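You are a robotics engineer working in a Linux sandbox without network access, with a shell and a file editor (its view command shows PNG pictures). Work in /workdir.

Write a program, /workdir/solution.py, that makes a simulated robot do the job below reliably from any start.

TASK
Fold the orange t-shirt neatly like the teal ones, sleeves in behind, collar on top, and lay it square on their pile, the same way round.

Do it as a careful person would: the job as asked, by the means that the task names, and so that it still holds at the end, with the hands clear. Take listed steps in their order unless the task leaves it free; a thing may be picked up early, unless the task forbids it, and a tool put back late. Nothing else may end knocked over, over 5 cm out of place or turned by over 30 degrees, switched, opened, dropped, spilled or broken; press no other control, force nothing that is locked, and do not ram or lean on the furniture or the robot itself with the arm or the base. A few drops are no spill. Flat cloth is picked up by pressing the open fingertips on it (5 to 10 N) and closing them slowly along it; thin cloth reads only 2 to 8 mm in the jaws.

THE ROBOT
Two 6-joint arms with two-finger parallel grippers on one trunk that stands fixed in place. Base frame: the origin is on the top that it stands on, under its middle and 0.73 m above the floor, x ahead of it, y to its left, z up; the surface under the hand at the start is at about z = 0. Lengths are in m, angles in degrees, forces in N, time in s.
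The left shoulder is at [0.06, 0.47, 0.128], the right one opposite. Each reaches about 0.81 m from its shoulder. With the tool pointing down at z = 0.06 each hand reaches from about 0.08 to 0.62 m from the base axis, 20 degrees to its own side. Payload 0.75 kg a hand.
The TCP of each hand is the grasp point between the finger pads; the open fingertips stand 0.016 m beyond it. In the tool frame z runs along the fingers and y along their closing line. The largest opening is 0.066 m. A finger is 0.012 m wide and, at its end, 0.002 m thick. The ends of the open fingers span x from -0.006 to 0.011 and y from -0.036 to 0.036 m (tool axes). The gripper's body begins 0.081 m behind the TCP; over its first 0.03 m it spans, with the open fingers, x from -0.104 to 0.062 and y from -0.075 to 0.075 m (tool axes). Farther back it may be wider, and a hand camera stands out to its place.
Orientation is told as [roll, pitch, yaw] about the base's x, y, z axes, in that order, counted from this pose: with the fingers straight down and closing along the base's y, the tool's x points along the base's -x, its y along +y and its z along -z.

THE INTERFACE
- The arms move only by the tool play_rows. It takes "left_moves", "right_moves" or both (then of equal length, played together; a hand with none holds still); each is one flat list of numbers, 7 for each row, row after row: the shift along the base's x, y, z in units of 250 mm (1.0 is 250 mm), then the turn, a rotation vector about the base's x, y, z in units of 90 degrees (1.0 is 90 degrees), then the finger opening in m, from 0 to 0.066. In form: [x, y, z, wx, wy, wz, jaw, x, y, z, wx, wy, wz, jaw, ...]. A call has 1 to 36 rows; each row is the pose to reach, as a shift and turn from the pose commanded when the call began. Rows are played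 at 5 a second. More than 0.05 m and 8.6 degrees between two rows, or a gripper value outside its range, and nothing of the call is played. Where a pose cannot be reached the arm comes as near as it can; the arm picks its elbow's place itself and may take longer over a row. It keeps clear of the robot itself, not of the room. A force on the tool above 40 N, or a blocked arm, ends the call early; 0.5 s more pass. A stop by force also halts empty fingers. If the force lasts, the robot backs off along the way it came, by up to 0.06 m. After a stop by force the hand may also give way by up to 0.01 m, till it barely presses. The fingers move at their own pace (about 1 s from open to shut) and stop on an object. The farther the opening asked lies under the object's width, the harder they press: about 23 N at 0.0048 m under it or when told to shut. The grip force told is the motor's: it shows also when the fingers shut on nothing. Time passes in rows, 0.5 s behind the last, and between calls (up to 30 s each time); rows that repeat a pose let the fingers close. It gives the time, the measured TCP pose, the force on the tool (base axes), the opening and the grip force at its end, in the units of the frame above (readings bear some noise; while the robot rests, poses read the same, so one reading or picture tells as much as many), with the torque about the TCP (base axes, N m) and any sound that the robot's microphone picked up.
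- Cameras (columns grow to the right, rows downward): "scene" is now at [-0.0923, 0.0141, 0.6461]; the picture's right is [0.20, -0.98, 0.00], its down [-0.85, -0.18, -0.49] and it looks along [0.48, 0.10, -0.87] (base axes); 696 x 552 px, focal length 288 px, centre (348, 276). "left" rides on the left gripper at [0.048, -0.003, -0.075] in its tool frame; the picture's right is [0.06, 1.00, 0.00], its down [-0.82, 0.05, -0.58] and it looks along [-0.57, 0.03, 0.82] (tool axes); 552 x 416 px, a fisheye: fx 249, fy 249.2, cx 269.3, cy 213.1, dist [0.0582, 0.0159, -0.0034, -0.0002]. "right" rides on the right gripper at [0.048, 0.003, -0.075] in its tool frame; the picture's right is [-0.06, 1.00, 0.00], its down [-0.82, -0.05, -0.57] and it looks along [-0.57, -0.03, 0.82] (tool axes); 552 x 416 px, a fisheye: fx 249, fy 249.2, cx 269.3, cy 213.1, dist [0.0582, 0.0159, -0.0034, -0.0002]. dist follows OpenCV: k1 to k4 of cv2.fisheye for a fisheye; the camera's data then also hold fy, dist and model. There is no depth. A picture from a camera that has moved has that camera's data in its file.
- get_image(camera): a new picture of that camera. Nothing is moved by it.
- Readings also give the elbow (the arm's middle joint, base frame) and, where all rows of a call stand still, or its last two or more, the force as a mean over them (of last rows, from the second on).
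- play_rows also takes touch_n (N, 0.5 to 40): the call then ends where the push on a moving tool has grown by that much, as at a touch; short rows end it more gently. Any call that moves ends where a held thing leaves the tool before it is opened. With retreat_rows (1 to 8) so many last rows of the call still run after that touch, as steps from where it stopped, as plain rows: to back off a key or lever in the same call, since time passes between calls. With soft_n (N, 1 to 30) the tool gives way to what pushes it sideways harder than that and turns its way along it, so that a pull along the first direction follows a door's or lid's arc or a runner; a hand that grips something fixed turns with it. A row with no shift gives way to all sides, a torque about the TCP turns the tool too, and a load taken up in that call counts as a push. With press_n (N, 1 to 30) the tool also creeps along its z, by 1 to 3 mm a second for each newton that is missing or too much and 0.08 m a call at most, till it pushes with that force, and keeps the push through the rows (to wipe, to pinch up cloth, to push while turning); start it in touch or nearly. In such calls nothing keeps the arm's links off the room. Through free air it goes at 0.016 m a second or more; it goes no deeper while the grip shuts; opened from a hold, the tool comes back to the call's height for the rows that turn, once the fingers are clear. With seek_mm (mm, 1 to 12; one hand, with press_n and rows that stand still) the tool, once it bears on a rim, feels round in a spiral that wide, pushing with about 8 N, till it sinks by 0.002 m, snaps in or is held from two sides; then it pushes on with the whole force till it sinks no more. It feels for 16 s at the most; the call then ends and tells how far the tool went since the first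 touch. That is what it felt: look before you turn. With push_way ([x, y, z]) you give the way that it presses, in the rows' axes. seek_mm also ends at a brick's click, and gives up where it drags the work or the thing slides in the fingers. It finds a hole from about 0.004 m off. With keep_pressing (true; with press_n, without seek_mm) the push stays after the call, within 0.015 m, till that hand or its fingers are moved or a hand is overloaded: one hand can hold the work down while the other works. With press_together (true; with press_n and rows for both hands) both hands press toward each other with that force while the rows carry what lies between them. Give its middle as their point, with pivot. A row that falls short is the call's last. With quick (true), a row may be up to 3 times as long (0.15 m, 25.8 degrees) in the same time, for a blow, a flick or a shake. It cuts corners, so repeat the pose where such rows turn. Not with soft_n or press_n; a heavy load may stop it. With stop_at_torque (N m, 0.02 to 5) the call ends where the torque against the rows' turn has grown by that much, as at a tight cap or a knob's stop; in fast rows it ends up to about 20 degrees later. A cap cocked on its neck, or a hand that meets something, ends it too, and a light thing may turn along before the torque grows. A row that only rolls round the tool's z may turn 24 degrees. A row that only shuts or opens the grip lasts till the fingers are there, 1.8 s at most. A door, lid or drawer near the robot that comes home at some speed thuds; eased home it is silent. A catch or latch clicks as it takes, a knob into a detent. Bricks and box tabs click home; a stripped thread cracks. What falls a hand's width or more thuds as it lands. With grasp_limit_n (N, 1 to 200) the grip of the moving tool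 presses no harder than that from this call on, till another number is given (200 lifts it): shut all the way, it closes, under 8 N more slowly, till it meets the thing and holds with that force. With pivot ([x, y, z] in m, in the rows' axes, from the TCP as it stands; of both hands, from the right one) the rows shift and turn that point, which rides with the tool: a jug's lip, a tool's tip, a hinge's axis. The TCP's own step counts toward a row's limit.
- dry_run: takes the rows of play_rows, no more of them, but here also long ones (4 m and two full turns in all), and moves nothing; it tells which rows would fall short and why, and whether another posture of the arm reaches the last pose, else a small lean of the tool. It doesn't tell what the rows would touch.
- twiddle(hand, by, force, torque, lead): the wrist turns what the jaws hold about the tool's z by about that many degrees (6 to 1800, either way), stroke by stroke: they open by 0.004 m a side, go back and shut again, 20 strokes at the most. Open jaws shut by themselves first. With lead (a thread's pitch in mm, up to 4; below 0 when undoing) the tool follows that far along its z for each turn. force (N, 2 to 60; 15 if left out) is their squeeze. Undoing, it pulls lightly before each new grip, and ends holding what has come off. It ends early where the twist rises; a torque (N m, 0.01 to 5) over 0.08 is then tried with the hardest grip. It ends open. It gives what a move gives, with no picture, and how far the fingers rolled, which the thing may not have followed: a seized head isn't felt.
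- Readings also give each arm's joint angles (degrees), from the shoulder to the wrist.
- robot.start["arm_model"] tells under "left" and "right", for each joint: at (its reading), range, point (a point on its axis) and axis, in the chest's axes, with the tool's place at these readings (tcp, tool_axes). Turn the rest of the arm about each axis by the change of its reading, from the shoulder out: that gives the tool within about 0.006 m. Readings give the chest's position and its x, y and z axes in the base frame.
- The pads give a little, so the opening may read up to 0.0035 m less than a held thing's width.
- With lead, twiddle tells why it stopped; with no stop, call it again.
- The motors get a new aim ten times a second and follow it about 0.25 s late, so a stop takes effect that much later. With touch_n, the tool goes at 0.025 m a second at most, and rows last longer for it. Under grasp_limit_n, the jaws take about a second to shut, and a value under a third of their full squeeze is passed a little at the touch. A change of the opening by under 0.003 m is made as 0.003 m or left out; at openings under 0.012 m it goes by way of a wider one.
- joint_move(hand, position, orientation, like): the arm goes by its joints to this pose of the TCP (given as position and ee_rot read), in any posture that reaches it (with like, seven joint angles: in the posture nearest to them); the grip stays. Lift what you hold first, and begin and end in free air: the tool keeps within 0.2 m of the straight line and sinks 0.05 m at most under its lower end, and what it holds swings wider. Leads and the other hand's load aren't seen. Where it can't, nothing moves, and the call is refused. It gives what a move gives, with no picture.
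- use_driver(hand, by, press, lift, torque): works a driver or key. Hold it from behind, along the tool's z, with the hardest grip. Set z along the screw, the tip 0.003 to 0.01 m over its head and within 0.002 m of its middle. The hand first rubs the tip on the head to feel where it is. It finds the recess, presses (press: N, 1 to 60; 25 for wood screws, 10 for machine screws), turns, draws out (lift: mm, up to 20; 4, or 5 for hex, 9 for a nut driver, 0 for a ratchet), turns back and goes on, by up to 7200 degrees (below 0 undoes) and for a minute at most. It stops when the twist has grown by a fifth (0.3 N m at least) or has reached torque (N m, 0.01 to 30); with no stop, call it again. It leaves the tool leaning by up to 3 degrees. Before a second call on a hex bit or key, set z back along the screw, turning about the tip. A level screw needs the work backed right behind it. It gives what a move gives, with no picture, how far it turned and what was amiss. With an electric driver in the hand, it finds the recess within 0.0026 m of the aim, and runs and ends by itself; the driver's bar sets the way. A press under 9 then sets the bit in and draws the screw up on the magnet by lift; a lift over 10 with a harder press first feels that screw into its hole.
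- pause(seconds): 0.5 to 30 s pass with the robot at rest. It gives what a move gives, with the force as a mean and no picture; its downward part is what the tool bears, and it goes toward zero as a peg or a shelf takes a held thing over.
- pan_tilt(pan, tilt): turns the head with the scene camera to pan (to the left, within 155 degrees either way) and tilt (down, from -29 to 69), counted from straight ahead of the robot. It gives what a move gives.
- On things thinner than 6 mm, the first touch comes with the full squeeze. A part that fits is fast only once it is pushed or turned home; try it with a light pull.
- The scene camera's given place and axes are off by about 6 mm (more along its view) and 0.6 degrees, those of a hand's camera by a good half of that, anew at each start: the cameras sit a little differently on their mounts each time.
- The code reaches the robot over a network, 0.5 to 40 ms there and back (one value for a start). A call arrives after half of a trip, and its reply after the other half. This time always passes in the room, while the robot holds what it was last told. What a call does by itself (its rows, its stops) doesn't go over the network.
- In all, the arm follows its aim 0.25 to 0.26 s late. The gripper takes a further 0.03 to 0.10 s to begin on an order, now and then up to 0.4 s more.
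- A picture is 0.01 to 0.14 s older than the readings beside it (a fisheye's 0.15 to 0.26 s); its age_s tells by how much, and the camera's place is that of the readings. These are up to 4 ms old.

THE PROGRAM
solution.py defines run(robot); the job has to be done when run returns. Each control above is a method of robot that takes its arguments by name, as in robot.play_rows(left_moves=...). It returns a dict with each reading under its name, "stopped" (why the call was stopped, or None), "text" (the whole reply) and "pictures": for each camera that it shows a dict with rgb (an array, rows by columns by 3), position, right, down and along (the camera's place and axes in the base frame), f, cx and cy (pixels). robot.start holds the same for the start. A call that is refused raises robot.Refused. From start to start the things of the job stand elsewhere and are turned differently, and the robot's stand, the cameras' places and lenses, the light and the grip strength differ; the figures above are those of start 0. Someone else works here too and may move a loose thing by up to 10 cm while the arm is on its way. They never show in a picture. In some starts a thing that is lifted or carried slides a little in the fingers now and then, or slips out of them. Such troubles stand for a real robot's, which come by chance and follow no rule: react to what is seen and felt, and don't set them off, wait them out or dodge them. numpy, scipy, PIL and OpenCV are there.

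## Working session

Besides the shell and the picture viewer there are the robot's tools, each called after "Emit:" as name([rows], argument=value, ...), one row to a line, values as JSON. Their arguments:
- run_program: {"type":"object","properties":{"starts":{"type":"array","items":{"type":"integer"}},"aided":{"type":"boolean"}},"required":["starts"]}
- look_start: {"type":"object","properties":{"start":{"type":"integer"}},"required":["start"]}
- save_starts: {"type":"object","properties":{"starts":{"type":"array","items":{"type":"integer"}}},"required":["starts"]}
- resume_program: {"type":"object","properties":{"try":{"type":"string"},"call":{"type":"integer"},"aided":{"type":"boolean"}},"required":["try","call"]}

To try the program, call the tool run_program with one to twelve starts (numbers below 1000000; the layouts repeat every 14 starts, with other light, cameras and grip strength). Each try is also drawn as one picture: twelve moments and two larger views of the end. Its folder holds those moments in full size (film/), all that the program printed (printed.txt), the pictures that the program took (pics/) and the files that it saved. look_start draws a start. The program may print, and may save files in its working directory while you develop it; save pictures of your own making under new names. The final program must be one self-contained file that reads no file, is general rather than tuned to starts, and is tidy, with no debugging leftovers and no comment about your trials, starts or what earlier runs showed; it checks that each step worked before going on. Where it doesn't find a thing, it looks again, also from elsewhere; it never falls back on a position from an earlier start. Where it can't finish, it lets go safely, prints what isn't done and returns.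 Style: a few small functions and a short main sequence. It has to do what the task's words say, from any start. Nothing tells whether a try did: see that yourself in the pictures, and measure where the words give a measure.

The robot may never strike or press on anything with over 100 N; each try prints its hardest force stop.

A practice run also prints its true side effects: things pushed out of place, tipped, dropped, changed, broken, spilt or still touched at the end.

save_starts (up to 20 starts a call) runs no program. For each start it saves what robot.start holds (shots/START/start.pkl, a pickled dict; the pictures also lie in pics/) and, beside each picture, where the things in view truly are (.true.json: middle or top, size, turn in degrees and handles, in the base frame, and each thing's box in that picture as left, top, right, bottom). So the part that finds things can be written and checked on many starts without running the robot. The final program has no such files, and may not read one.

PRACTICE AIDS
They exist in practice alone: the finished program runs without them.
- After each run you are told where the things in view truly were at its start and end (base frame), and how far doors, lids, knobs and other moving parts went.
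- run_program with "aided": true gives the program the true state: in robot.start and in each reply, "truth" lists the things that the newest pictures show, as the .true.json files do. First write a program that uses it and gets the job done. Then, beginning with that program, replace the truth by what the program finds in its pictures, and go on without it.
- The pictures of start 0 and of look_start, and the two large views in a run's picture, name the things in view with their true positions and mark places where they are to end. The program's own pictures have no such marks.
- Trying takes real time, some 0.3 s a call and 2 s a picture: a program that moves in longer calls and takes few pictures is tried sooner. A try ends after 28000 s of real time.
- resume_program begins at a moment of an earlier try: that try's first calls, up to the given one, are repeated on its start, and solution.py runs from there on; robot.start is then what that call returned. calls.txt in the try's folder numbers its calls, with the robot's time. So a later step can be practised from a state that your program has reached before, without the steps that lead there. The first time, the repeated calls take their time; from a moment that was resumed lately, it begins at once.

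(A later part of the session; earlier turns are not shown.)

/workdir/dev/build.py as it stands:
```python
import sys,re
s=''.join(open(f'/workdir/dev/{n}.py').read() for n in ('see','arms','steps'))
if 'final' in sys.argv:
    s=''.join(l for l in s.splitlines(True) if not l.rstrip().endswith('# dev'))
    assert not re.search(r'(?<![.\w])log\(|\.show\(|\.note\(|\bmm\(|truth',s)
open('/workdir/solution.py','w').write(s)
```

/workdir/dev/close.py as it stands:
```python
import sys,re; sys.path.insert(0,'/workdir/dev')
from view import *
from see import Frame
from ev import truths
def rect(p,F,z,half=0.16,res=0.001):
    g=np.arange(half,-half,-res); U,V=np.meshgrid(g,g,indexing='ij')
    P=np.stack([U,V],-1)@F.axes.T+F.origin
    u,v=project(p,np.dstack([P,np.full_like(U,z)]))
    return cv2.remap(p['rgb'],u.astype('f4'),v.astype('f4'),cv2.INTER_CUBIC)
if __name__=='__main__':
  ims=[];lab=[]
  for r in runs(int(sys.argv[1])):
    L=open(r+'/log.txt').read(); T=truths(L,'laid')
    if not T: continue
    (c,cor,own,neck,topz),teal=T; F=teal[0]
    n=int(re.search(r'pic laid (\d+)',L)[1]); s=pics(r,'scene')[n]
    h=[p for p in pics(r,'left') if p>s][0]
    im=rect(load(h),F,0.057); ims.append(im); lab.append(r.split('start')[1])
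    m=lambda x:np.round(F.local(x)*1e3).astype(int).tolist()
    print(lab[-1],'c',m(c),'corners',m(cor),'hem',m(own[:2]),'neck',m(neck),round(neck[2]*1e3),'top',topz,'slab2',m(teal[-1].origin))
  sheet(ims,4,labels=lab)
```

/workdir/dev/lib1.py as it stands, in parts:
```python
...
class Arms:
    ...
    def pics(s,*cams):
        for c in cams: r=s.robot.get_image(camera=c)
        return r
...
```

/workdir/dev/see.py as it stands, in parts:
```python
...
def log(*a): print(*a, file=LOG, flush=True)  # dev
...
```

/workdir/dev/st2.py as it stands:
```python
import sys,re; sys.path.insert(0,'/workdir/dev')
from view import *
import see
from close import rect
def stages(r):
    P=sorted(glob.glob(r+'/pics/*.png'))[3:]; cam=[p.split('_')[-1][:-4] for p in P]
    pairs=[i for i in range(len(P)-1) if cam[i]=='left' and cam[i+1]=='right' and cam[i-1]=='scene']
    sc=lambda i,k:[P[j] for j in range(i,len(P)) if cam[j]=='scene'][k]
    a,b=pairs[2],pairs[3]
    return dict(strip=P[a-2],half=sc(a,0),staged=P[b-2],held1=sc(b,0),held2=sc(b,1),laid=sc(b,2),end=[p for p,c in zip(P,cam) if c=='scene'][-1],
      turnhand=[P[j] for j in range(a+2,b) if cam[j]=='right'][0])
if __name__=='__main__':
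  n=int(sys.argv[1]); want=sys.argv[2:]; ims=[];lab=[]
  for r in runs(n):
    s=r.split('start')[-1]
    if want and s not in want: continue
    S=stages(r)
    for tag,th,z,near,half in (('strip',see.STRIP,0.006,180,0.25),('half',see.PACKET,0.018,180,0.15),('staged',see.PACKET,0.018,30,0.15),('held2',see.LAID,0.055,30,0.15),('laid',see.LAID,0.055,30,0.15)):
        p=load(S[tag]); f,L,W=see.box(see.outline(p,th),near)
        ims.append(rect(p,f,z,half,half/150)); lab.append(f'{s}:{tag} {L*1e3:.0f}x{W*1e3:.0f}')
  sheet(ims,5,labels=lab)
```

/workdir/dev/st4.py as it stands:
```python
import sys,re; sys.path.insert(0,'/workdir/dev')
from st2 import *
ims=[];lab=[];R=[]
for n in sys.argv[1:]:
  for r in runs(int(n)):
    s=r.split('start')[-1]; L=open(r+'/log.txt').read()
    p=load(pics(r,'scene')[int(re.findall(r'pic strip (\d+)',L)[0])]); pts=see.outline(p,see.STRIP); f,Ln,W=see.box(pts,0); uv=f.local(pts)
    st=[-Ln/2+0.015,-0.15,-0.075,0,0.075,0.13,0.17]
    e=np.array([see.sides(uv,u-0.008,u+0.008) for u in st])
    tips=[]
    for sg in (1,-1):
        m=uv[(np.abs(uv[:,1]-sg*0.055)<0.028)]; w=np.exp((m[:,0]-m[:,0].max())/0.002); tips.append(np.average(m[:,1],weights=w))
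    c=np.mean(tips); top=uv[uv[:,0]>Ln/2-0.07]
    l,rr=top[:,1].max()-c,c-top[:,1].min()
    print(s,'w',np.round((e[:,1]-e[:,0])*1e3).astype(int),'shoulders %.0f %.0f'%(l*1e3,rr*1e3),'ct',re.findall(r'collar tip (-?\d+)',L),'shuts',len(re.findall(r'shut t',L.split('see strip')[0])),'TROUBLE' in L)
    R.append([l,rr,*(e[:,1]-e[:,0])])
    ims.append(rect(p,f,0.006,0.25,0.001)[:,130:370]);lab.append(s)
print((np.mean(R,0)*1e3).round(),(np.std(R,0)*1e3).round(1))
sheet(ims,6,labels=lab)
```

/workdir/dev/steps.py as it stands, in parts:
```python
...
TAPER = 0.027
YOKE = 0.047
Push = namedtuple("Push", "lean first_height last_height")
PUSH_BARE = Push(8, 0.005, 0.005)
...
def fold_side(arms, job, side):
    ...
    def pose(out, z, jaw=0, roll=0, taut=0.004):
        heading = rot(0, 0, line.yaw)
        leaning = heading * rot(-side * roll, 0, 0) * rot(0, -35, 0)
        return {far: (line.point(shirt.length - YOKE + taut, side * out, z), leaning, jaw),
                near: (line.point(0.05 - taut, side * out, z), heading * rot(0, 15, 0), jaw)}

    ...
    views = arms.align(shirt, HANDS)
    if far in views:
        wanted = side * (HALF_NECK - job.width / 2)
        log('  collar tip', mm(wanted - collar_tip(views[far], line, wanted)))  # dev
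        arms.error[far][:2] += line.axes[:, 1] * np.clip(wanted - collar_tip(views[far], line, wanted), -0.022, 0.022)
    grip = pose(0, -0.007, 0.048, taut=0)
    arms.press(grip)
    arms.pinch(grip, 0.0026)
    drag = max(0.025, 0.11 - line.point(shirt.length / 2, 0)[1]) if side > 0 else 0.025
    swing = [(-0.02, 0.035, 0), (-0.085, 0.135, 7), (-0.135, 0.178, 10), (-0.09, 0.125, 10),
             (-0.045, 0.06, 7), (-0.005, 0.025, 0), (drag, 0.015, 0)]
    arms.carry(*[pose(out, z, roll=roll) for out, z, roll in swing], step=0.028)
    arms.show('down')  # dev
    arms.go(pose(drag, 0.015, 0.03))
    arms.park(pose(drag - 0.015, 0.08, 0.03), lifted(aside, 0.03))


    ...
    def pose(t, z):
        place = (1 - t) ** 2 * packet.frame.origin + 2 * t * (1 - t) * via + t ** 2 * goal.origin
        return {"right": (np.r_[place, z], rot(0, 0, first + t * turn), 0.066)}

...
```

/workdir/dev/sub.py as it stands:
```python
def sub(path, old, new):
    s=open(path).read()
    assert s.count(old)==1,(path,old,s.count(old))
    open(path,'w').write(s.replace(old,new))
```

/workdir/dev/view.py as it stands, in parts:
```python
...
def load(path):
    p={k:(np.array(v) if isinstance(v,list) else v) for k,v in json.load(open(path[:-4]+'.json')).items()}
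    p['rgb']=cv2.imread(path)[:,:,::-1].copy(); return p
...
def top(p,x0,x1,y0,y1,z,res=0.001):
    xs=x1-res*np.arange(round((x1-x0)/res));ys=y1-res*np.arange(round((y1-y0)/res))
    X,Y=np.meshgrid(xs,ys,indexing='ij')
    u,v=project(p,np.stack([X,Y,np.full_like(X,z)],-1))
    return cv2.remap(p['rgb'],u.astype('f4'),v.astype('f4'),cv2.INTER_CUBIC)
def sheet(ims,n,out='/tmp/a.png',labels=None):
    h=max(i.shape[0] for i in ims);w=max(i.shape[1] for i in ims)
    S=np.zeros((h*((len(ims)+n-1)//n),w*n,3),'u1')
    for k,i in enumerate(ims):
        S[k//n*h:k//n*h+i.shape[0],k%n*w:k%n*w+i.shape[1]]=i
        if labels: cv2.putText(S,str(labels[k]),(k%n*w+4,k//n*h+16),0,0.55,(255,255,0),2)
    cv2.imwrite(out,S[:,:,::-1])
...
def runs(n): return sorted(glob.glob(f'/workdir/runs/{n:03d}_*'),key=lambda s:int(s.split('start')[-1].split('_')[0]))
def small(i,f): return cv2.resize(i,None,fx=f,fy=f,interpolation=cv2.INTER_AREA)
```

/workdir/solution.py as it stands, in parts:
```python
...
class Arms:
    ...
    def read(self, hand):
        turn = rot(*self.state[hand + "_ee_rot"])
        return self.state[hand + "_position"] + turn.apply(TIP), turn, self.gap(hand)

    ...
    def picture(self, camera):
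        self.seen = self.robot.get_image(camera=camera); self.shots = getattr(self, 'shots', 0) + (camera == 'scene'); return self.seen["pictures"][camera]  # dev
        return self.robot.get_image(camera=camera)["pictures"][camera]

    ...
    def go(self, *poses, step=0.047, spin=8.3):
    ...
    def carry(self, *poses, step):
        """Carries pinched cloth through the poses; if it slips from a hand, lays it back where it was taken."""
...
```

View /tmp/a.png

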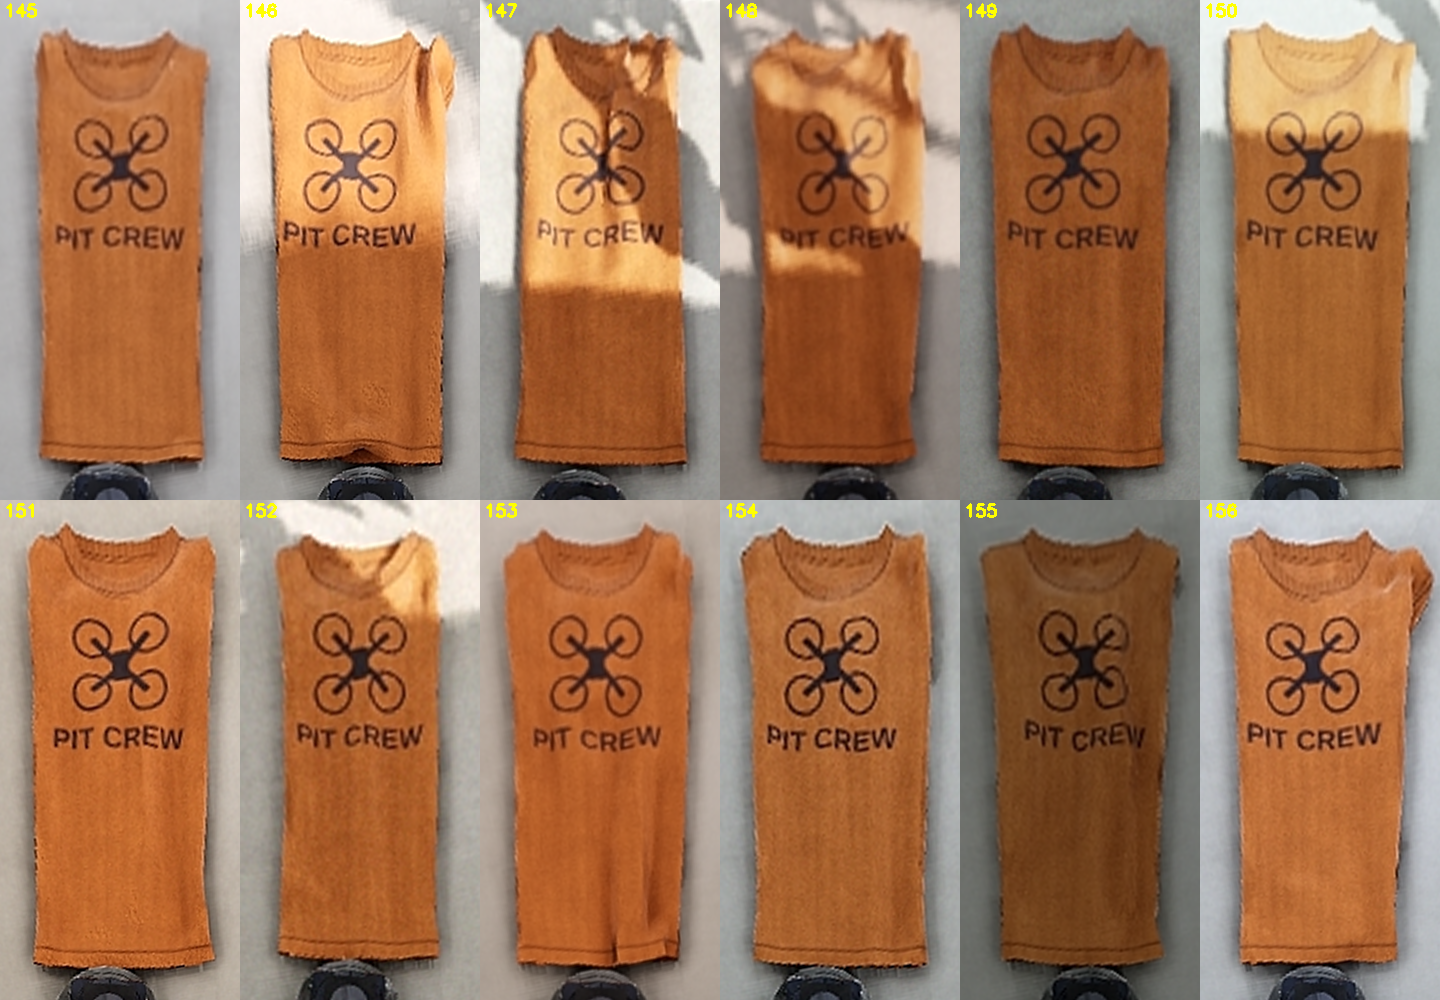

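```bash
set -e; cd /workdir/dev; python3 - <<'E'
from sub import sub
sub('steps.py',"YOKE = 0.047\n","YOKE = 0.062\n")
sub('steps.py',"if side > 0 else 0.025\n","if side > 0 else 0.048\n")
E
cd /workdir; python3 dev/build.py; grep -n "YOKE =\|drag = " solution.py; grep -h "^down" runs/041_start156/log.txt runs/041_start146/log.txt runs/041_start147/log.txt runs/041_start148/log.txt | cut -c1-120
```

```text
456:YOKE = 0.062
512:    drag = max(0.025, 0.11 - line.point(shirt.length / 2, 0)[1]) if side > 0 else 0.048
down t=15.5 l tip=[446, 125, 9] aim=[451, 127, 15] rot=[0.8, -35.0, 4.1] F=[4.7, -8.3, 1.4] gap=0.0034 gf=32.8
down t=15.5 r tip=[99, 90, 15] aim=[96, 95, 15] rot=[-0.1, 14.3, 4.6] F=[-1.6, -14.0, 0.2] gap=0.0037 gf=10.5
down t=33.7 l tip=[105, -57, 14] aim=[104, -65, 15] rot=[-0.1, 14.4, -0.7] F=[-1.5, 12.3, -0.9] gap=0.0031 gf=33.1
down t=33.7 r tip=[447, -50, 9] aim=[451, -53, 15] rot=[-0.5, -35.2, 0.0] F=[4.1, 9.8, 3.1] gap=0.0031 gf=32.8
down t=15.0 l tip=[452, 121, 11] aim=[455, 122, 15] rot=[0.6, -35.1, 4.4] F=[4.0, -8.4, 2.8] gap=0.0029 gf=32.5
down t=15.0 r tip=[101, 90, 16] aim=[100, 93, 15] rot=[0.0, 14.3, 4.9] F=[-0.6, -12.3, -0.9] gap=0.0032 gf=33.4
down t=37.8 l tip=[100, -52, 16] aim=[98, -57, 15] rot=[-0.2, 14.4, -2.8] F=[-1.3, 11.6, -0.1] gap=0.0036 gf=10.1
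down t=37.8 r tip=[445, -46, 12] aim=[448, -49, 15] rot=[-0.2, -35.1, -2.0] F=[3.8, 8.9, 4.6] gap=0.0036 gf=32.7
down t=15.4 l tip=[440, 111, 11] aim=[444, 112, 15] rot=[0.5, -35.2, 5.4] F=[3.3, -8.3, 2.1] gap=0.0037 gf=26.4
down t=15.4 r tip=[104, 91, 12] aim=[101, 95, 15] rot=[-1.1, 13.9, 5.6] F=[-1.8, -14.7, -1.0] gap=0.0036 gf=28.3
down t=31.4 l tip=[100, -83, 16] aim=[98, -87, 15] rot=[0.1, 14.1, 0.2] F=[-1.0, 13.2, -0.5] gap=0.0032 gf=28.0
down t=31.4 r tip=[458, -55, 10] aim=[461, -58, 15] rot=[-0.9, -35.2, 0.4] F=[4.0, 8.7, 5.2] gap=0.0048 gf=28.0
down t=15.1 l tip=[441, 132, 8] aim=[445, 134, 15] rot=[0.8, -34.8, 5.1] F=[3.6, -7.3, 0.3] gap=0.0042 gf=25.0
down t=15.1 r tip=[100, 96, 17] aim=[98, 102, 15] rot=[0.0, 14.2, 5.4] F=[-1.6, -14.6, -0.7] gap=0.0034 gf=20.1
down t=33.3 l tip=[103, -43, 17] aim=[101, -48, 15] rot=[0.0, 14.5, -1.4] F=[-0.8, 10.2, -0.8] gap=0.0034 gf=26.2
down t=33.3 r tip=[447, -61, 8] aim=[453, -60, 15] rot=[-0.5, -35.0, -1.0] F=[3.4, 9.6, 1.8] gap=0.0042 gf=31.4
```

Emit:
run_program(starts=[118,128,132,142,146,147,149,150,151,154,155,156], aided=true)

```text
start 118: the program ran to its end; ended at 39 s after 29 calls; force stops 0; side effects: none; picture: runs/042_start118/film.png
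truly, at the start (base frame, m): orange t-shirt middle [0.291, 0.0, 0.002], its own corners (two of the hem, then the upper outer ends) [[0.054, 0.159, 0.002], [0.065, -0.174, 0.002], [0.415, -0.248, 0.003], [0.397, 0.256, 0.003]], the middle of its top edge [0.494, 0.007, 0.002], 100% lying open; folded teal t-shirt middle [0.298, 0.426, 0.031], turned 104.0 degrees; folded teal t-shirt middle [0.299, 0.417, 0.01], turned 101.0 degrees
truly, at the end (base frame, m): orange t-shirt middle [0.284, -0.024, 0.008], its own corners (two of the hem, then the upper outer ends) [[0.063, -0.03, 0.002], [0.054, -0.043, 0.002], [0.392, -0.007, 0.012], [0.395, -0.072, 0.001]], the middle of its top edge [0.473, -0.027, 0.002], 46% lying open; folded teal t-shirt middle [0.298, 0.426, 0.031], turned 104.0 degrees; folded teal t-shirt middle [0.299, 0.417, 0.01], turned 101.0 degrees
Not done: the shirt is not on the pile

start 128: the program ran to its end; ended at 38 s after 29 calls; force stops 0; side effects: none; picture: runs/042_start128/film.png
truly, at the start (base frame, m): orange t-shirt middle [0.291, 0.0, 0.002], its own corners (two of the hem, then the upper outer ends) [[0.054, 0.159, 0.002], [0.065, -0.174, 0.002], [0.415, -0.248, 0.003], [0.397, 0.256, 0.003]], the middle of its top edge [0.494, 0.007, 0.002], 100% lying open; folded teal t-shirt middle [0.283, 0.381, 0.031], turned 84.0 degrees; folded teal t-shirt middle [0.285, 0.383, 0.01], turned 81.0 degrees
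truly, at the end (base frame, m): orange t-shirt middle [0.286, -0.018, 0.008], its own corners (two of the hem, then the upper outer ends) [[0.061, -0.028, 0.002], [0.062, -0.076, 0.002], [0.413, -0.024, 0.008], [0.39, -0.048, 0.001]], the middle of its top edge [0.478, 0.007, 0.002], 51% lying open; folded teal t-shirt middle [0.283, 0.381, 0.031], turned 84.0 degrees; folded teal t-shirt middle [0.285, 0.383, 0.01], turned 81.0 degrees
Not done: the shirt is not on the pile

start 132: the program ran to its end; ended at 41 s after 29 calls; force stops 0; side effects: none; picture: runs/042_start132/film.png
truly, at the start (base frame, m): orange t-shirt middle [0.291, 0.0, 0.002], its own corners (two of the hem, then the upper outer ends) [[0.054, 0.159, 0.002], [0.065, -0.174, 0.002], [0.415, -0.248, 0.003], [0.397, 0.256, 0.003]], the middle of its top edge [0.494, 0.007, 0.002], 100% lying open; folded teal t-shirt middle [0.298, 0.426, 0.031], turned 104.0 degrees; folded teal t-shirt middle [0.299, 0.417, 0.01], turned 101.0 degrees
truly, at the end (base frame, m): orange t-shirt middle [0.289, -0.029, 0.008], its own corners (two of the hem, then the upper outer ends) [[0.065, -0.041, 0.002], [0.082, -0.052, 0.004], [0.409, 0.006, 0.005], [0.41, -0.081, 0.001]], the middle of its top edge [0.48, -0.004, 0.002], 45% lying open; folded teal t-shirt middle [0.298, 0.426, 0.031], turned 104.0 degrees; folded teal t-shirt middle [0.299, 0.417, 0.01], turned 101.0 degrees
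Not done: the shirt is not on the pile

start 142: the program ran to its end; ended at 38 s after 29 calls; force stops 0; side effects: none; picture: runs/042_start142/film.png
truly, at the start (base frame, m): orange t-shirt middle [0.291, 0.0, 0.002], its own corners (two of the hem, then the upper outer ends) [[0.054, 0.159, 0.002], [0.065, -0.174, 0.002], [0.415, -0.248, 0.003], [0.397, 0.256, 0.003]], the middle of its top edge [0.494, 0.007, 0.002], 100% lying open; folded teal t-shirt middle [0.283, 0.381, 0.031], turned 84.0 degrees; folded teal t-shirt middle [0.285, 0.383, 0.01], turned 81.0 degrees
truly, at the end (base frame, m): orange t-shirt middle [0.289, -0.02, 0.009], its own corners (two of the hem, then the upper outer ends) [[0.066, -0.038, 0.002], [0.066, -0.054, 0.002], [0.402, -0.005, 0.016], [0.384, 0.015, 0.012]], the middle of its top edge [0.476, -0.005, 0.005], 46% lying open; folded teal t-shirt middle [0.283, 0.381, 0.031], turned 84.0 degrees; folded teal t-shirt middle [0.285, 0.383, 0.01], turned 81.0 degrees
Not done: the shirt is not on the pile

start 146: the program ran to its end; ended at 39 s after 29 calls; force stops 0; side effects: none; picture: runs/042_start146/film.png
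truly, at the start (base frame, m): orange t-shirt middle [0.291, 0.0, 0.002], its own corners (two of the hem, then the upper outer ends) [[0.054, 0.159, 0.002], [0.065, -0.174, 0.002], [0.415, -0.248, 0.003], [0.397, 0.256, 0.003]], the middle of its top edge [0.494, 0.007, 0.002], 100% lying open; folded teal t-shirt middle [0.298, 0.426, 0.031], turned 104.0 degrees; folded teal t-shirt middle [0.299, 0.417, 0.01], turned 101.0 degrees
truly, at the end (base frame, m): orange t-shirt middle [0.293, -0.027, 0.008], its own corners (two of the hem, then the upper outer ends) [[0.072, -0.021, 0.002], [0.064, -0.05, 0.002], [0.413, -0.007, 0.005], [0.418, -0.095, 0.001]], the middle of its top edge [0.485, -0.019, 0.002], 48% lying open; folded teal t-shirt middle [0.298, 0.426, 0.031], turned 104.0 degrees; folded teal t-shirt middle [0.299, 0.417, 0.01], turned 101.0 degrees
Not done: the shirt is not on the pile

start 147: the program ran to its end; ended at 40 s after 28 calls; force stops 0; side effects: none; picture: runs/042_start147/film.png
truly, at the start (base frame, m): orange t-shirt middle [0.291, 0.0, 0.002], its own corners (two of the hem, then the upper outer ends) [[0.054, 0.159, 0.002], [0.065, -0.174, 0.002], [0.415, -0.248, 0.003], [0.397, 0.256, 0.003]], the middle of its top edge [0.494, 0.007, 0.002], 100% lying open; folded teal t-shirt middle [0.286, 0.418, 0.031], turned 90.0 degrees; folded teal t-shirt middle [0.287, 0.416, 0.01], turned 88.0 degrees
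truly, at the end (base frame, m): orange t-shirt middle [0.295, -0.028, 0.007], its own corners (two of the hem, then the upper outer ends) [[0.07, -0.043, 0.002], [0.073, -0.058, 0.003], [0.41, 0.028, 0.005], [0.427, -0.08, 0.001]], the middle of its top edge [0.482, -0.011, 0.002], 47% lying open; folded teal t-shirt middle [0.286, 0.418, 0.031], turned 90.0 degrees; folded teal t-shirt middle [0.287, 0.416, 0.01], turned 88.0 degrees
Not done: the shirt is not on the pile

start 149: the program ran to its end; ended at 37 s after 29 calls; force stops 0; side effects: none; picture: runs/042_start149/film.png
truly, at the start (base frame, m): orange t-shirt middle [0.291, 0.0, 0.002], its own corners (two of the hem, then the upper outer ends) [[0.054, 0.159, 0.002], [0.065, -0.174, 0.002], [0.415, -0.248, 0.003], [0.397, 0.256, 0.003]], the middle of its top edge [0.494, 0.007, 0.002], 100% lying open; folded teal t-shirt middle [0.312, 0.388, 0.031], turned 84.0 degrees; folded teal t-shirt middle [0.314, 0.391, 0.01], turned 81.0 degrees
truly, at the end (base frame, m): orange t-shirt middle [0.295, -0.029, 0.008], its own corners (two of the hem, then the upper outer ends) [[0.069, -0.026, 0.002], [0.069, -0.051, 0.001], [0.411, 0.008, 0.005], [0.415, -0.074, 0.001]], the middle of its top edge [0.489, -0.009, 0.002], 50% lying open; folded teal t-shirt middle [0.312, 0.388, 0.031], turned 84.0 degrees; folded teal t-shirt middle [0.314, 0.391, 0.01], turned 81.0 degrees
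Not done: the shirt is not on the pile

start 150: the program ran to its end; ended at 40 s after 29 calls; force stops 0; side effects: none; picture: runs/042_start150/film.png
truly, at the start (base frame, m): orange t-shirt middle [0.291, 0.0, 0.002], its own corners (two of the hem, then the upper outer ends) [[0.054, 0.159, 0.002], [0.065, -0.174, 0.002], [0.415, -0.248, 0.003], [0.397, 0.256, 0.003]], the middle of its top edge [0.494, 0.007, 0.002], 100% lying open; folded teal t-shirt middle [0.342, 0.417, 0.031], turned 98.0 degrees; folded teal t-shirt middle [0.342, 0.409, 0.01], turned 95.0 degrees
truly, at the end (base frame, m): orange t-shirt middle [0.292, -0.033, 0.008], its own corners (two of the hem, then the upper outer ends) [[0.078, -0.061, 0.002], [0.065, -0.117, 0.002], [0.377, -0.008, 0.01], [0.389, -0.014, 0.011]], the middle of its top edge [0.481, -0.015, 0.002], 50% lying open; folded teal t-shirt middle [0.342, 0.417, 0.031], turned 98.0 degrees; folded teal t-shirt middle [0.342, 0.409, 0.01], turned 95.0 degrees
Not done: the shirt is not on the pile

start 151: the program ran to its end; ended at 38 s after 29 calls; force stops 0; side effects: none; picture: runs/042_start151/film.png
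truly, at the start (base frame, m): orange t-shirt middle [0.291, 0.0, 0.002], its own corners (two of the hem, then the upper outer ends) [[0.054, 0.159, 0.002], [0.065, -0.174, 0.002], [0.415, -0.248, 0.003], [0.397, 0.256, 0.003]], the middle of its top edge [0.494, 0.007, 0.002], 100% lying open; folded teal t-shirt middle [0.365, 0.432, 0.031], turned 73.0 degrees; folded teal t-shirt middle [0.366, 0.427, 0.01], turned 70.0 degrees
truly, at the end (base frame, m): orange t-shirt middle [0.285, -0.028, 0.007], its own corners (two of the hem, then the upper outer ends) [[0.054, -0.014, 0.002], [0.062, -0.062, 0.001], [0.393, -0.007, 0.005], [0.388, -0.069, 0.001]], the middle of its top edge [0.476, -0.017, 0.002], 49% lying open; folded teal t-shirt middle [0.365, 0.432, 0.031], turned 73.0 degrees; folded teal t-shirt middle [0.366, 0.427, 0.01], turned 70.0 degrees
Not done: the shirt is not on the pile

start 154: the program ran to its end; ended at 37 s after 28 calls; force stops 0; side effects: none; picture: runs/042_start154/film.png
truly, at the start (base frame, m): orange t-shirt middle [0.291, 0.0, 0.002], its own corners (two of the hem, then the upper outer ends) [[0.054, 0.159, 0.002], [0.065, -0.174, 0.002], [0.415, -0.248, 0.003], [0.397, 0.256, 0.003]], the middle of its top edge [0.494, 0.007, 0.002], 100% lying open; folded teal t-shirt middle [0.311, 0.426, 0.031], turned 71.0 degrees; folded teal t-shirt middle [0.313, 0.42, 0.01], turned 69.0 degrees
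truly, at the end (base frame, m): orange t-shirt middle [0.291, -0.03, 0.007], its own corners (two of the hem, then the upper outer ends) [[0.066, -0.022, 0.002], [0.064, -0.068, 0.002], [0.396, -0.029, 0.005], [0.412, -0.086, 0.001]], the middle of its top edge [0.483, -0.015, 0.002], 50% lying open; folded teal t-shirt middle [0.311, 0.426, 0.031], turned 71.0 degrees; folded teal t-shirt middle [0.313, 0.42, 0.01], turned 69.0 degrees
Not done: the shirt is not on the pile

start 155: the program ran to its end; ended at 39 s after 29 calls; force stops 0; side effects: none; picture: runs/042_start155/film.png
truly, at the start (base frame, m): orange t-shirt middle [0.291, 0.0, 0.002], its own corners (two of the hem, then the upper outer ends) [[0.054, 0.159, 0.002], [0.065, -0.174, 0.002], [0.415, -0.248, 0.003], [0.397, 0.256, 0.003]], the middle of its top edge [0.494, 0.007, 0.002], 100% lying open; folded teal t-shirt middle [0.305, 0.4, 0.031], turned 111.0 degrees; folded teal t-shirt middle [0.307, 0.396, 0.01], turned 108.0 degrees
truly, at the end (base frame, m): orange t-shirt middle [0.289, -0.009, 0.009], its own corners (two of the hem, then the upper outer ends) [[0.064, -0.011, 0.002], [0.064, -0.026, 0.006], [0.407, 0.029, 0.005], [0.417, -0.074, 0.002]], the middle of its top edge [0.478, 0.007, 0.002], 45% lying open; folded teal t-shirt middle [0.305, 0.4, 0.031], turned 111.0 degrees; folded teal t-shirt middle [0.307, 0.396, 0.01], turned 108.0 degrees
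Not done: the shirt is not on the pile

start 156: the program ran to its end; ended at 38 s after 29 calls; force stops 0; side effects: none; picture: runs/042_start156/film.png
truly, at the start (base frame, m): orange t-shirt middle [0.291, 0.0, 0.002], its own corners (two of the hem, then the upper outer ends) [[0.054, 0.159, 0.002], [0.065, -0.174, 0.002], [0.415, -0.248, 0.003], [0.397, 0.256, 0.003]], the middle of its top edge [0.494, 0.007, 0.002], 100% lying open; folded teal t-shirt middle [0.283, 0.381, 0.031], turned 84.0 degrees; folded teal t-shirt middle [0.285, 0.383, 0.01], turned 81.0 degrees
truly, at the end (base frame, m): orange t-shirt middle [0.289, -0.017, 0.008], its own corners (two of the hem, then the upper outer ends) [[0.066, -0.039, 0.002], [0.072, -0.031, 0.011], [0.403, 0.022, 0.005], [0.42, -0.074, 0.001]], the middle of its top edge [0.479, 0.002, 0.002], 47% lying open; folded teal t-shirt middle [0.283, 0.381, 0.031], turned 84.0 degrees; folded teal t-shirt middle [0.285, 0.383, 0.01], turned 81.0 degrees
Not done: the shirt is not on the pile
```

```bash
cd /workdir && python3 dev/st4.py 42
```

```text
118 w [162 158 158 156 158 161 162] shoulders 86 77 ct ['11', '-17'] shuts 4 False
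128 w [186 179 180 179 181 197 204] shoulders 80 128 ct ['7', '-31'] shuts 4 False
132 w [153 155 158 164 160 169 169] shoulders 77 93 ct ['7', '-15'] shuts 4 False
142 w [171 166 161 161 161 166 171] shoulders 87 88 ct ['10', '-19'] shuts 4 False
146 w [172 166 166 168 164 176 184] shoulders 87 98 ct ['7', '-18'] shuts 4 False
147 w [167 161 160 163 163 170 175] shoulders 93 84 ct ['10', '-15'] shuts 4 False
149 w [173 170 168 171 178 184 180] shoulders 80 103 ct ['7', '0'] shuts 4 False
150 w [181 179 175 178 178 182 180] shoulders 96 84 ct ['10', '-25'] shuts 4 False
151 w [188 176 172 170 170 173 176] shoulders 87 92 ct ['9', '-4'] shuts 4 False
154 w [178 176 174 172 174 176 174] shoulders 88 93 ct ['10', '-11'] shuts 4 False
155 w [158 152 152 150 156 166 174] shoulders 84 92 ct ['-23', '-16'] shuts 4 False
156 w [152 154 158 165 166 172 178] shoulders 82 99 ct ['5', '-18'] shuts 4 False
[ 86.  94. 170. 166. 165. 166. 168. 174. 177.] [ 5.4 12.2 11.6  9.6  8.3  8.   8.1  9.3  9.8]
```

View /tmp/a.png

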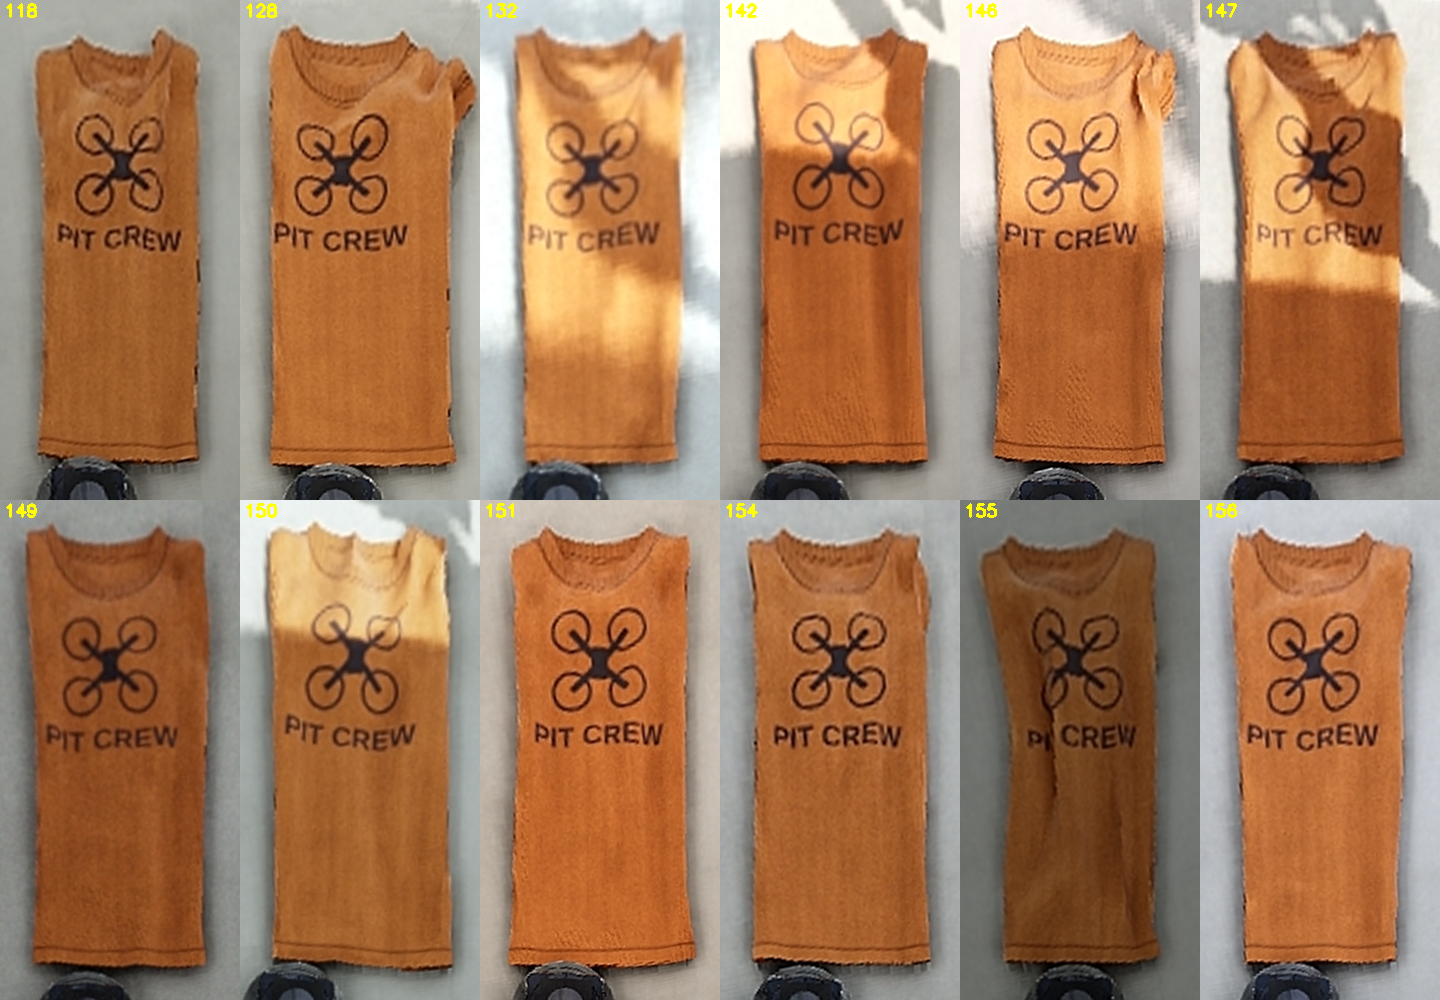

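```bash
set -e; cd /workdir/dev; python3 - <<'E'
from sub import sub
sub('steps.py',"YOKE = 0.062\n","YOKE = 0.065\n")
sub('steps.py',"if side > 0 else 0.048\n","if side > 0 else 0.025\n")
E
cd /workdir; python3 dev/build.py; python3 - <<'E'
s=open('/workdir/solution.py').read()
old="    arms.carry(*[pose(out, z, roll=roll) for out, z, roll in swing], step=0.028)\n"
new="""    if side > 0: arms.carry(*[pose(out, z, roll=roll) for out, z, roll in swing], step=0.028)
    else:
        arms.picture('right')
        for out, z, roll in swing:
            arms.go(pose(out, z, roll=roll), step=0.028); arms.picture('scene'); arms.picture('right')
        arms.go(pose(drag, 0.015, 0.03)); arms.picture('right')
"""
assert old in s
open('/workdir/solution.py','w').write(s.replace(old,new))
E
python3 -c "import ast;ast.parse(open('/workdir/solution.py').read())"; echo ok
```

```text
ok
```

Emit:
run_program(starts=[128,146,156,151], aided=true)

```text
start 128: the program ran to its end; ended at 42 s after 52 calls; force stops 0; side effects: none; picture: runs/043_start128/film.png
truly, at the start (base frame, m): orange t-shirt middle [0.291, 0.0, 0.002], its own corners (two of the hem, then the upper outer ends) [[0.054, 0.159, 0.002], [0.065, -0.174, 0.002], [0.415, -0.248, 0.003], [0.397, 0.256, 0.003]], the middle of its top edge [0.494, 0.007, 0.002], 100% lying open; folded teal t-shirt middle [0.283, 0.381, 0.031], turned 84.0 degrees; folded teal t-shirt middle [0.285, 0.383, 0.01], turned 81.0 degrees
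truly, at the end (base frame, m): orange t-shirt middle [0.281, 0.004, 0.008], its own corners (two of the hem, then the upper outer ends) [[0.057, -0.012, 0.002], [0.055, -0.052, 0.002], [0.388, -0.001, 0.005], [0.408, -0.064, 0.001]], the middle of its top edge [0.473, 0.039, 0.002], 49% lying open; folded teal t-shirt middle [0.283, 0.381, 0.031], turned 84.0 degrees; folded teal t-shirt middle [0.285, 0.383, 0.01], turned 81.0 degrees
Not done: the shirt is not on the pile

start 146: the program ran to its end; ended at 44 s after 52 calls; force stops 0; side effects: none; picture: runs/043_start146/film.png
truly, at the start (base frame, m): orange t-shirt middle [0.291, 0.0, 0.002], its own corners (two of the hem, then the upper outer ends) [[0.054, 0.159, 0.002], [0.065, -0.174, 0.002], [0.415, -0.248, 0.003], [0.397, 0.256, 0.003]], the middle of its top edge [0.494, 0.007, 0.002], 100% lying open; folded teal t-shirt middle [0.298, 0.426, 0.031], turned 104.0 degrees; folded teal t-shirt middle [0.299, 0.417, 0.01], turned 101.0 degrees
truly, at the end (base frame, m): orange t-shirt middle [0.293, 0.0, 0.008], its own corners (two of the hem, then the upper outer ends) [[0.069, 0.001, 0.002], [0.065, -0.03, 0.001], [0.406, 0.027, 0.005], [0.402, -0.039, 0.001]], the middle of its top edge [0.483, -0.003, 0.002], 46% lying open; folded teal t-shirt middle [0.298, 0.426, 0.031], turned 104.0 degrees; folded teal t-shirt middle [0.299, 0.417, 0.01], turned 101.0 degrees
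Not done: the shirt is not on the pile

start 156: the program ran to its end; ended at 43 s after 52 calls; force stops 0; side effects: none; picture: runs/043_start156/film.png
truly, at the start (base frame, m): orange t-shirt middle [0.291, 0.0, 0.002], its own corners (two of the hem, then the upper outer ends) [[0.054, 0.159, 0.002], [0.065, -0.174, 0.002], [0.415, -0.248, 0.003], [0.397, 0.256, 0.003]], the middle of its top edge [0.494, 0.007, 0.002], 100% lying open; folded teal t-shirt middle [0.283, 0.381, 0.031], turned 84.0 degrees; folded teal t-shirt middle [0.285, 0.383, 0.01], turned 81.0 degrees
truly, at the end (base frame, m): orange t-shirt middle [0.287, 0.009, 0.008], its own corners (two of the hem, then the upper outer ends) [[0.059, 0.005, 0.002], [0.072, -0.009, 0.002], [0.402, 0.033, 0.005], [0.406, -0.043, 0.001]], the middle of its top edge [0.475, 0.026, 0.002], 47% lying open; folded teal t-shirt middle [0.283, 0.381, 0.031], turned 84.0 degrees; folded teal t-shirt middle [0.285, 0.383, 0.01], turned 81.0 degrees
Not done: the shirt is not on the pile

start 151: the program ran to its end; ended at 42 s after 52 calls; force stops 0; side effects: none; picture: runs/043_start151/film.png
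truly, at the start (base frame, m): orange t-shirt middle [0.291, 0.0, 0.002], its own corners (two of the hem, then the upper outer ends) [[0.054, 0.159, 0.002], [0.065, -0.174, 0.002], [0.415, -0.248, 0.003], [0.397, 0.256, 0.003]], the middle of its top edge [0.494, 0.007, 0.002], 100% lying open; folded teal t-shirt middle [0.365, 0.432, 0.031], turned 73.0 degrees; folded teal t-shirt middle [0.366, 0.427, 0.01], turned 70.0 degrees
truly, at the end (base frame, m): orange t-shirt middle [0.289, -0.003, 0.008], its own corners (two of the hem, then the upper outer ends) [[0.061, -0.005, 0.002], [0.089, -0.035, 0.002], [0.407, 0.029, 0.005], [0.401, -0.064, 0.001]], the middle of its top edge [0.482, 0.02, 0.002], 47% lying open; folded teal t-shirt middle [0.365, 0.432, 0.031], turned 73.0 degrees; folded teal t-shirt middle [0.366, 0.427, 0.01], turned 70.0 degrees
Not done: the shirt is not on the pile
```

```bash
cd /workdir && cat > dev/t41.py <<'E'
import sys,re; sys.path.insert(0,'/workdir/dev')
from st2 import *
ims=[];lab=[]
for r in runs(43):
    s=r.split('start')[-1]
    S=pics(r,'scene'); R=pics(r,'right')
    sw=S[-9:-2]
    for k in (0,2,3,4,5):
        im=load(sw[k])['rgb'][150:330,330:510]; ims.append(cv2.resize(im,(240,240),interpolation=cv2.INTER_CUBIC)); lab.append(f'{s}:{k}')
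    ims.append(top(load(S[-1]),0.29,0.53,-0.14,0.10,0.006,0.001)); lab.append('end')
sheet(ims,6,labels=lab)
ims=[];lab=[]
for r in runs(43):
    s=r.split('start')[-1]; R=pics(r,'right')
    for k in (-10,-9,-6,-2,-1):
        ims.append(small(load(R[k])['rgb'],0.52)); lab.append(f'{s}:{k}')
sheet(ims,5,'/tmp/b.png',labels=lab)
E
python3 dev/t41.py
```

```text
(no output)
```

View /tmp/a.png

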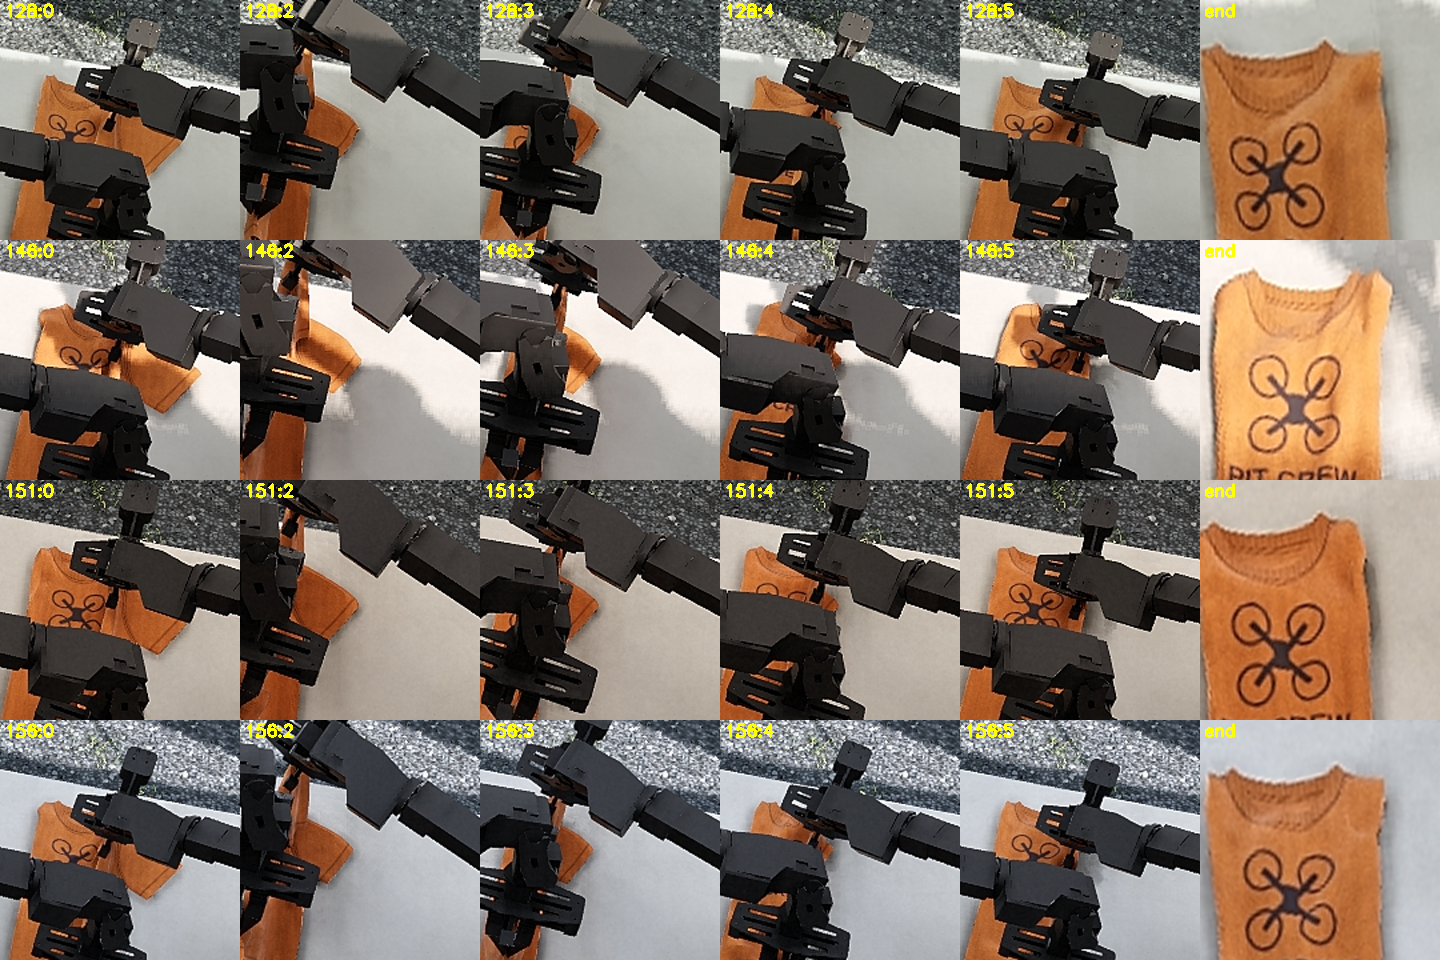

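View /tmp/b.png

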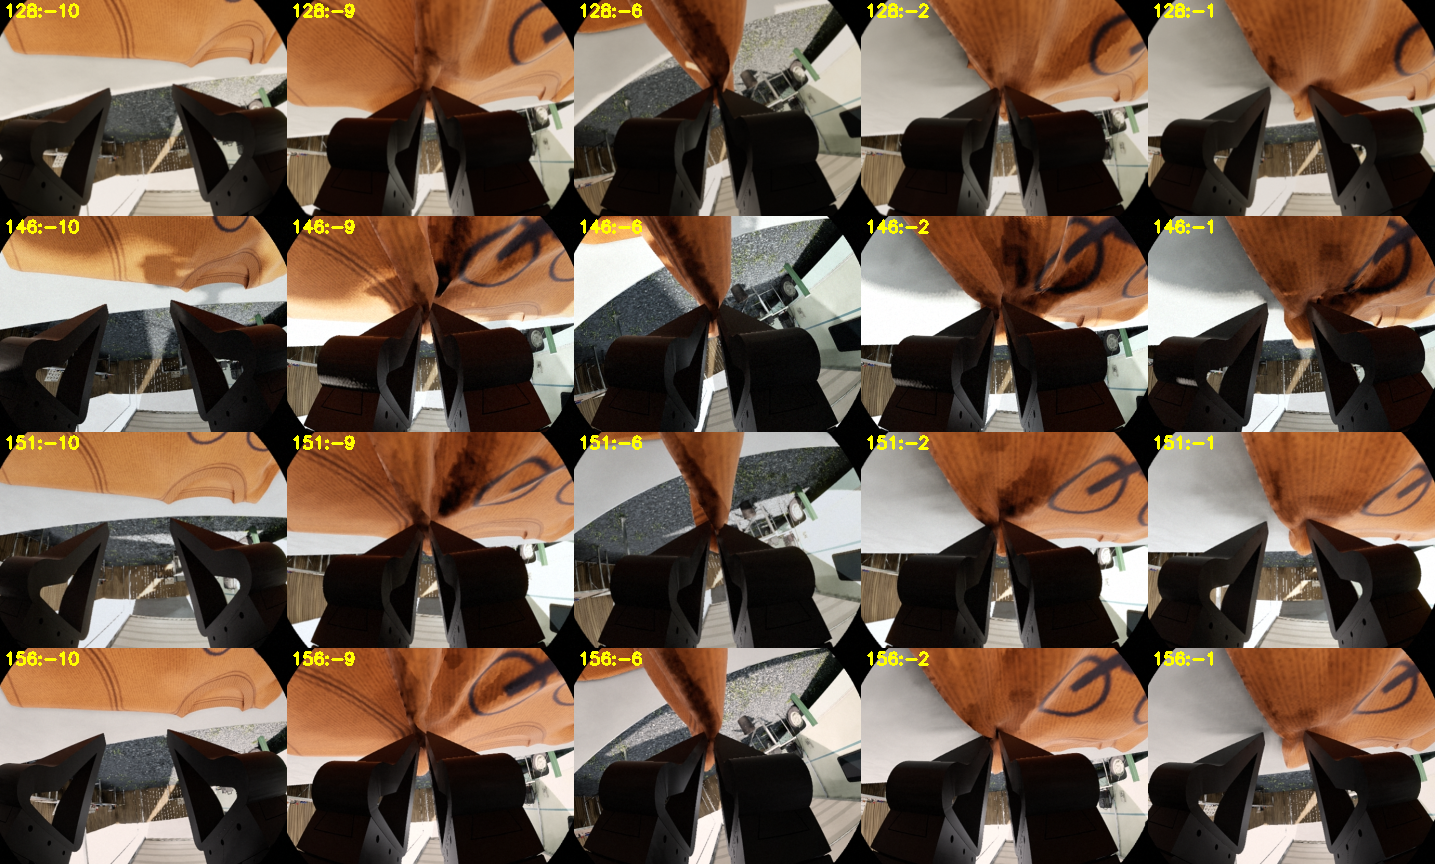

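```bash
cd /workdir && python3 dev/st4.py 43 && cat > dev/t42.py <<'E'
import sys,re; sys.path.insert(0,'/workdir/dev')
from st2 import *
ims=[];lab=[]
for r in runs(43):
    s=r.split('start')[-1]; R=pics(r,'right'); L=open(r+'/log.txt').read()
    tip=np.array(eval(re.findall(r'shut t=\S+ r tip=(\[.*?\])',L)[-1]))/1e3
    print(s,tip,re.findall(r'align hand.*',L)[2], re.findall(r'press t=\S+ r (tip=\[.*?\] aim=\[.*?\] rot=\[.*?\])',L)[-1])
    for k in (-10,-9):
        p=load(R[k]); im=top(p,tip[0]-0.08,tip[0]+0.1,tip[1]-0.1,tip[1]+0.17,tip[2]-0.002 if k==-9 else 0.002,0.0005).copy()
        cv2.line(im,(340,0),(340,360),(0,255,0),1); cv2.line(im,(0,200),(540,200),(0,255,0),1)
        ims.append(im); lab.append(f'{s}:{k}')
sheet(ims,2,labels=lab)
E
python3 dev/t42.py
```

```text
128 w [175 175 177 173 173 181 179] shoulders 71 110 ct ['8', '-32'] shuts 4 False
146 w [172 168 164 166 164 168 174] shoulders 94 82 ct ['8', '-20'] shuts 4 False
151 w [162 163 166 165 167 170 172] shoulders 79 97 ct ['7', '-5'] shuts 4 False
156 w [156 158 160 162 164 172 178] shoulders 78 100 ct ['5', '-17'] shuts 4 False
[ 81.  97. 166. 166. 167. 167. 167. 173. 176.] [ 8.4 10.   7.7  6.4  6.3  4.2  3.8  4.8  2.7]
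128 [ 0.429 -0.035  0.007] align hand [4.  5.5 1.3] [-1.4  0.7  1.7] [0.8 1.3] 210 tip=[429, -34, 8] aim=[426, -36, -10] rot=[0.8, -36.8, -2.5]
146 [ 0.433 -0.025  0.01 ] align hand [-2.1  7.7 -6.7] [-3.1  0.1  0.5] [1.  1.6] 199 tip=[432, -23, 10] aim=[430, -26, -8] rot=[1.5, -36.7, -2.7]
151 [ 0.432 -0.046  0.005] align hand [ 7.5 19.4 -5.8] [-0.2 -1.8 -4.4] [0.7 1.2] 219 tip=[431, -46, 5] aim=[431, -47, -11] rot=[1.5, -36.2, -2.4]
156 [ 0.423 -0.034  0.007] align hand [-1.2  0.2  6. ] [ 0.9 -0.2  1. ] [0.8 1.1] 171 tip=[423, -34, 8] aim=[421, -34, -10] rot=[1.0, -36.7, -3.1]
```

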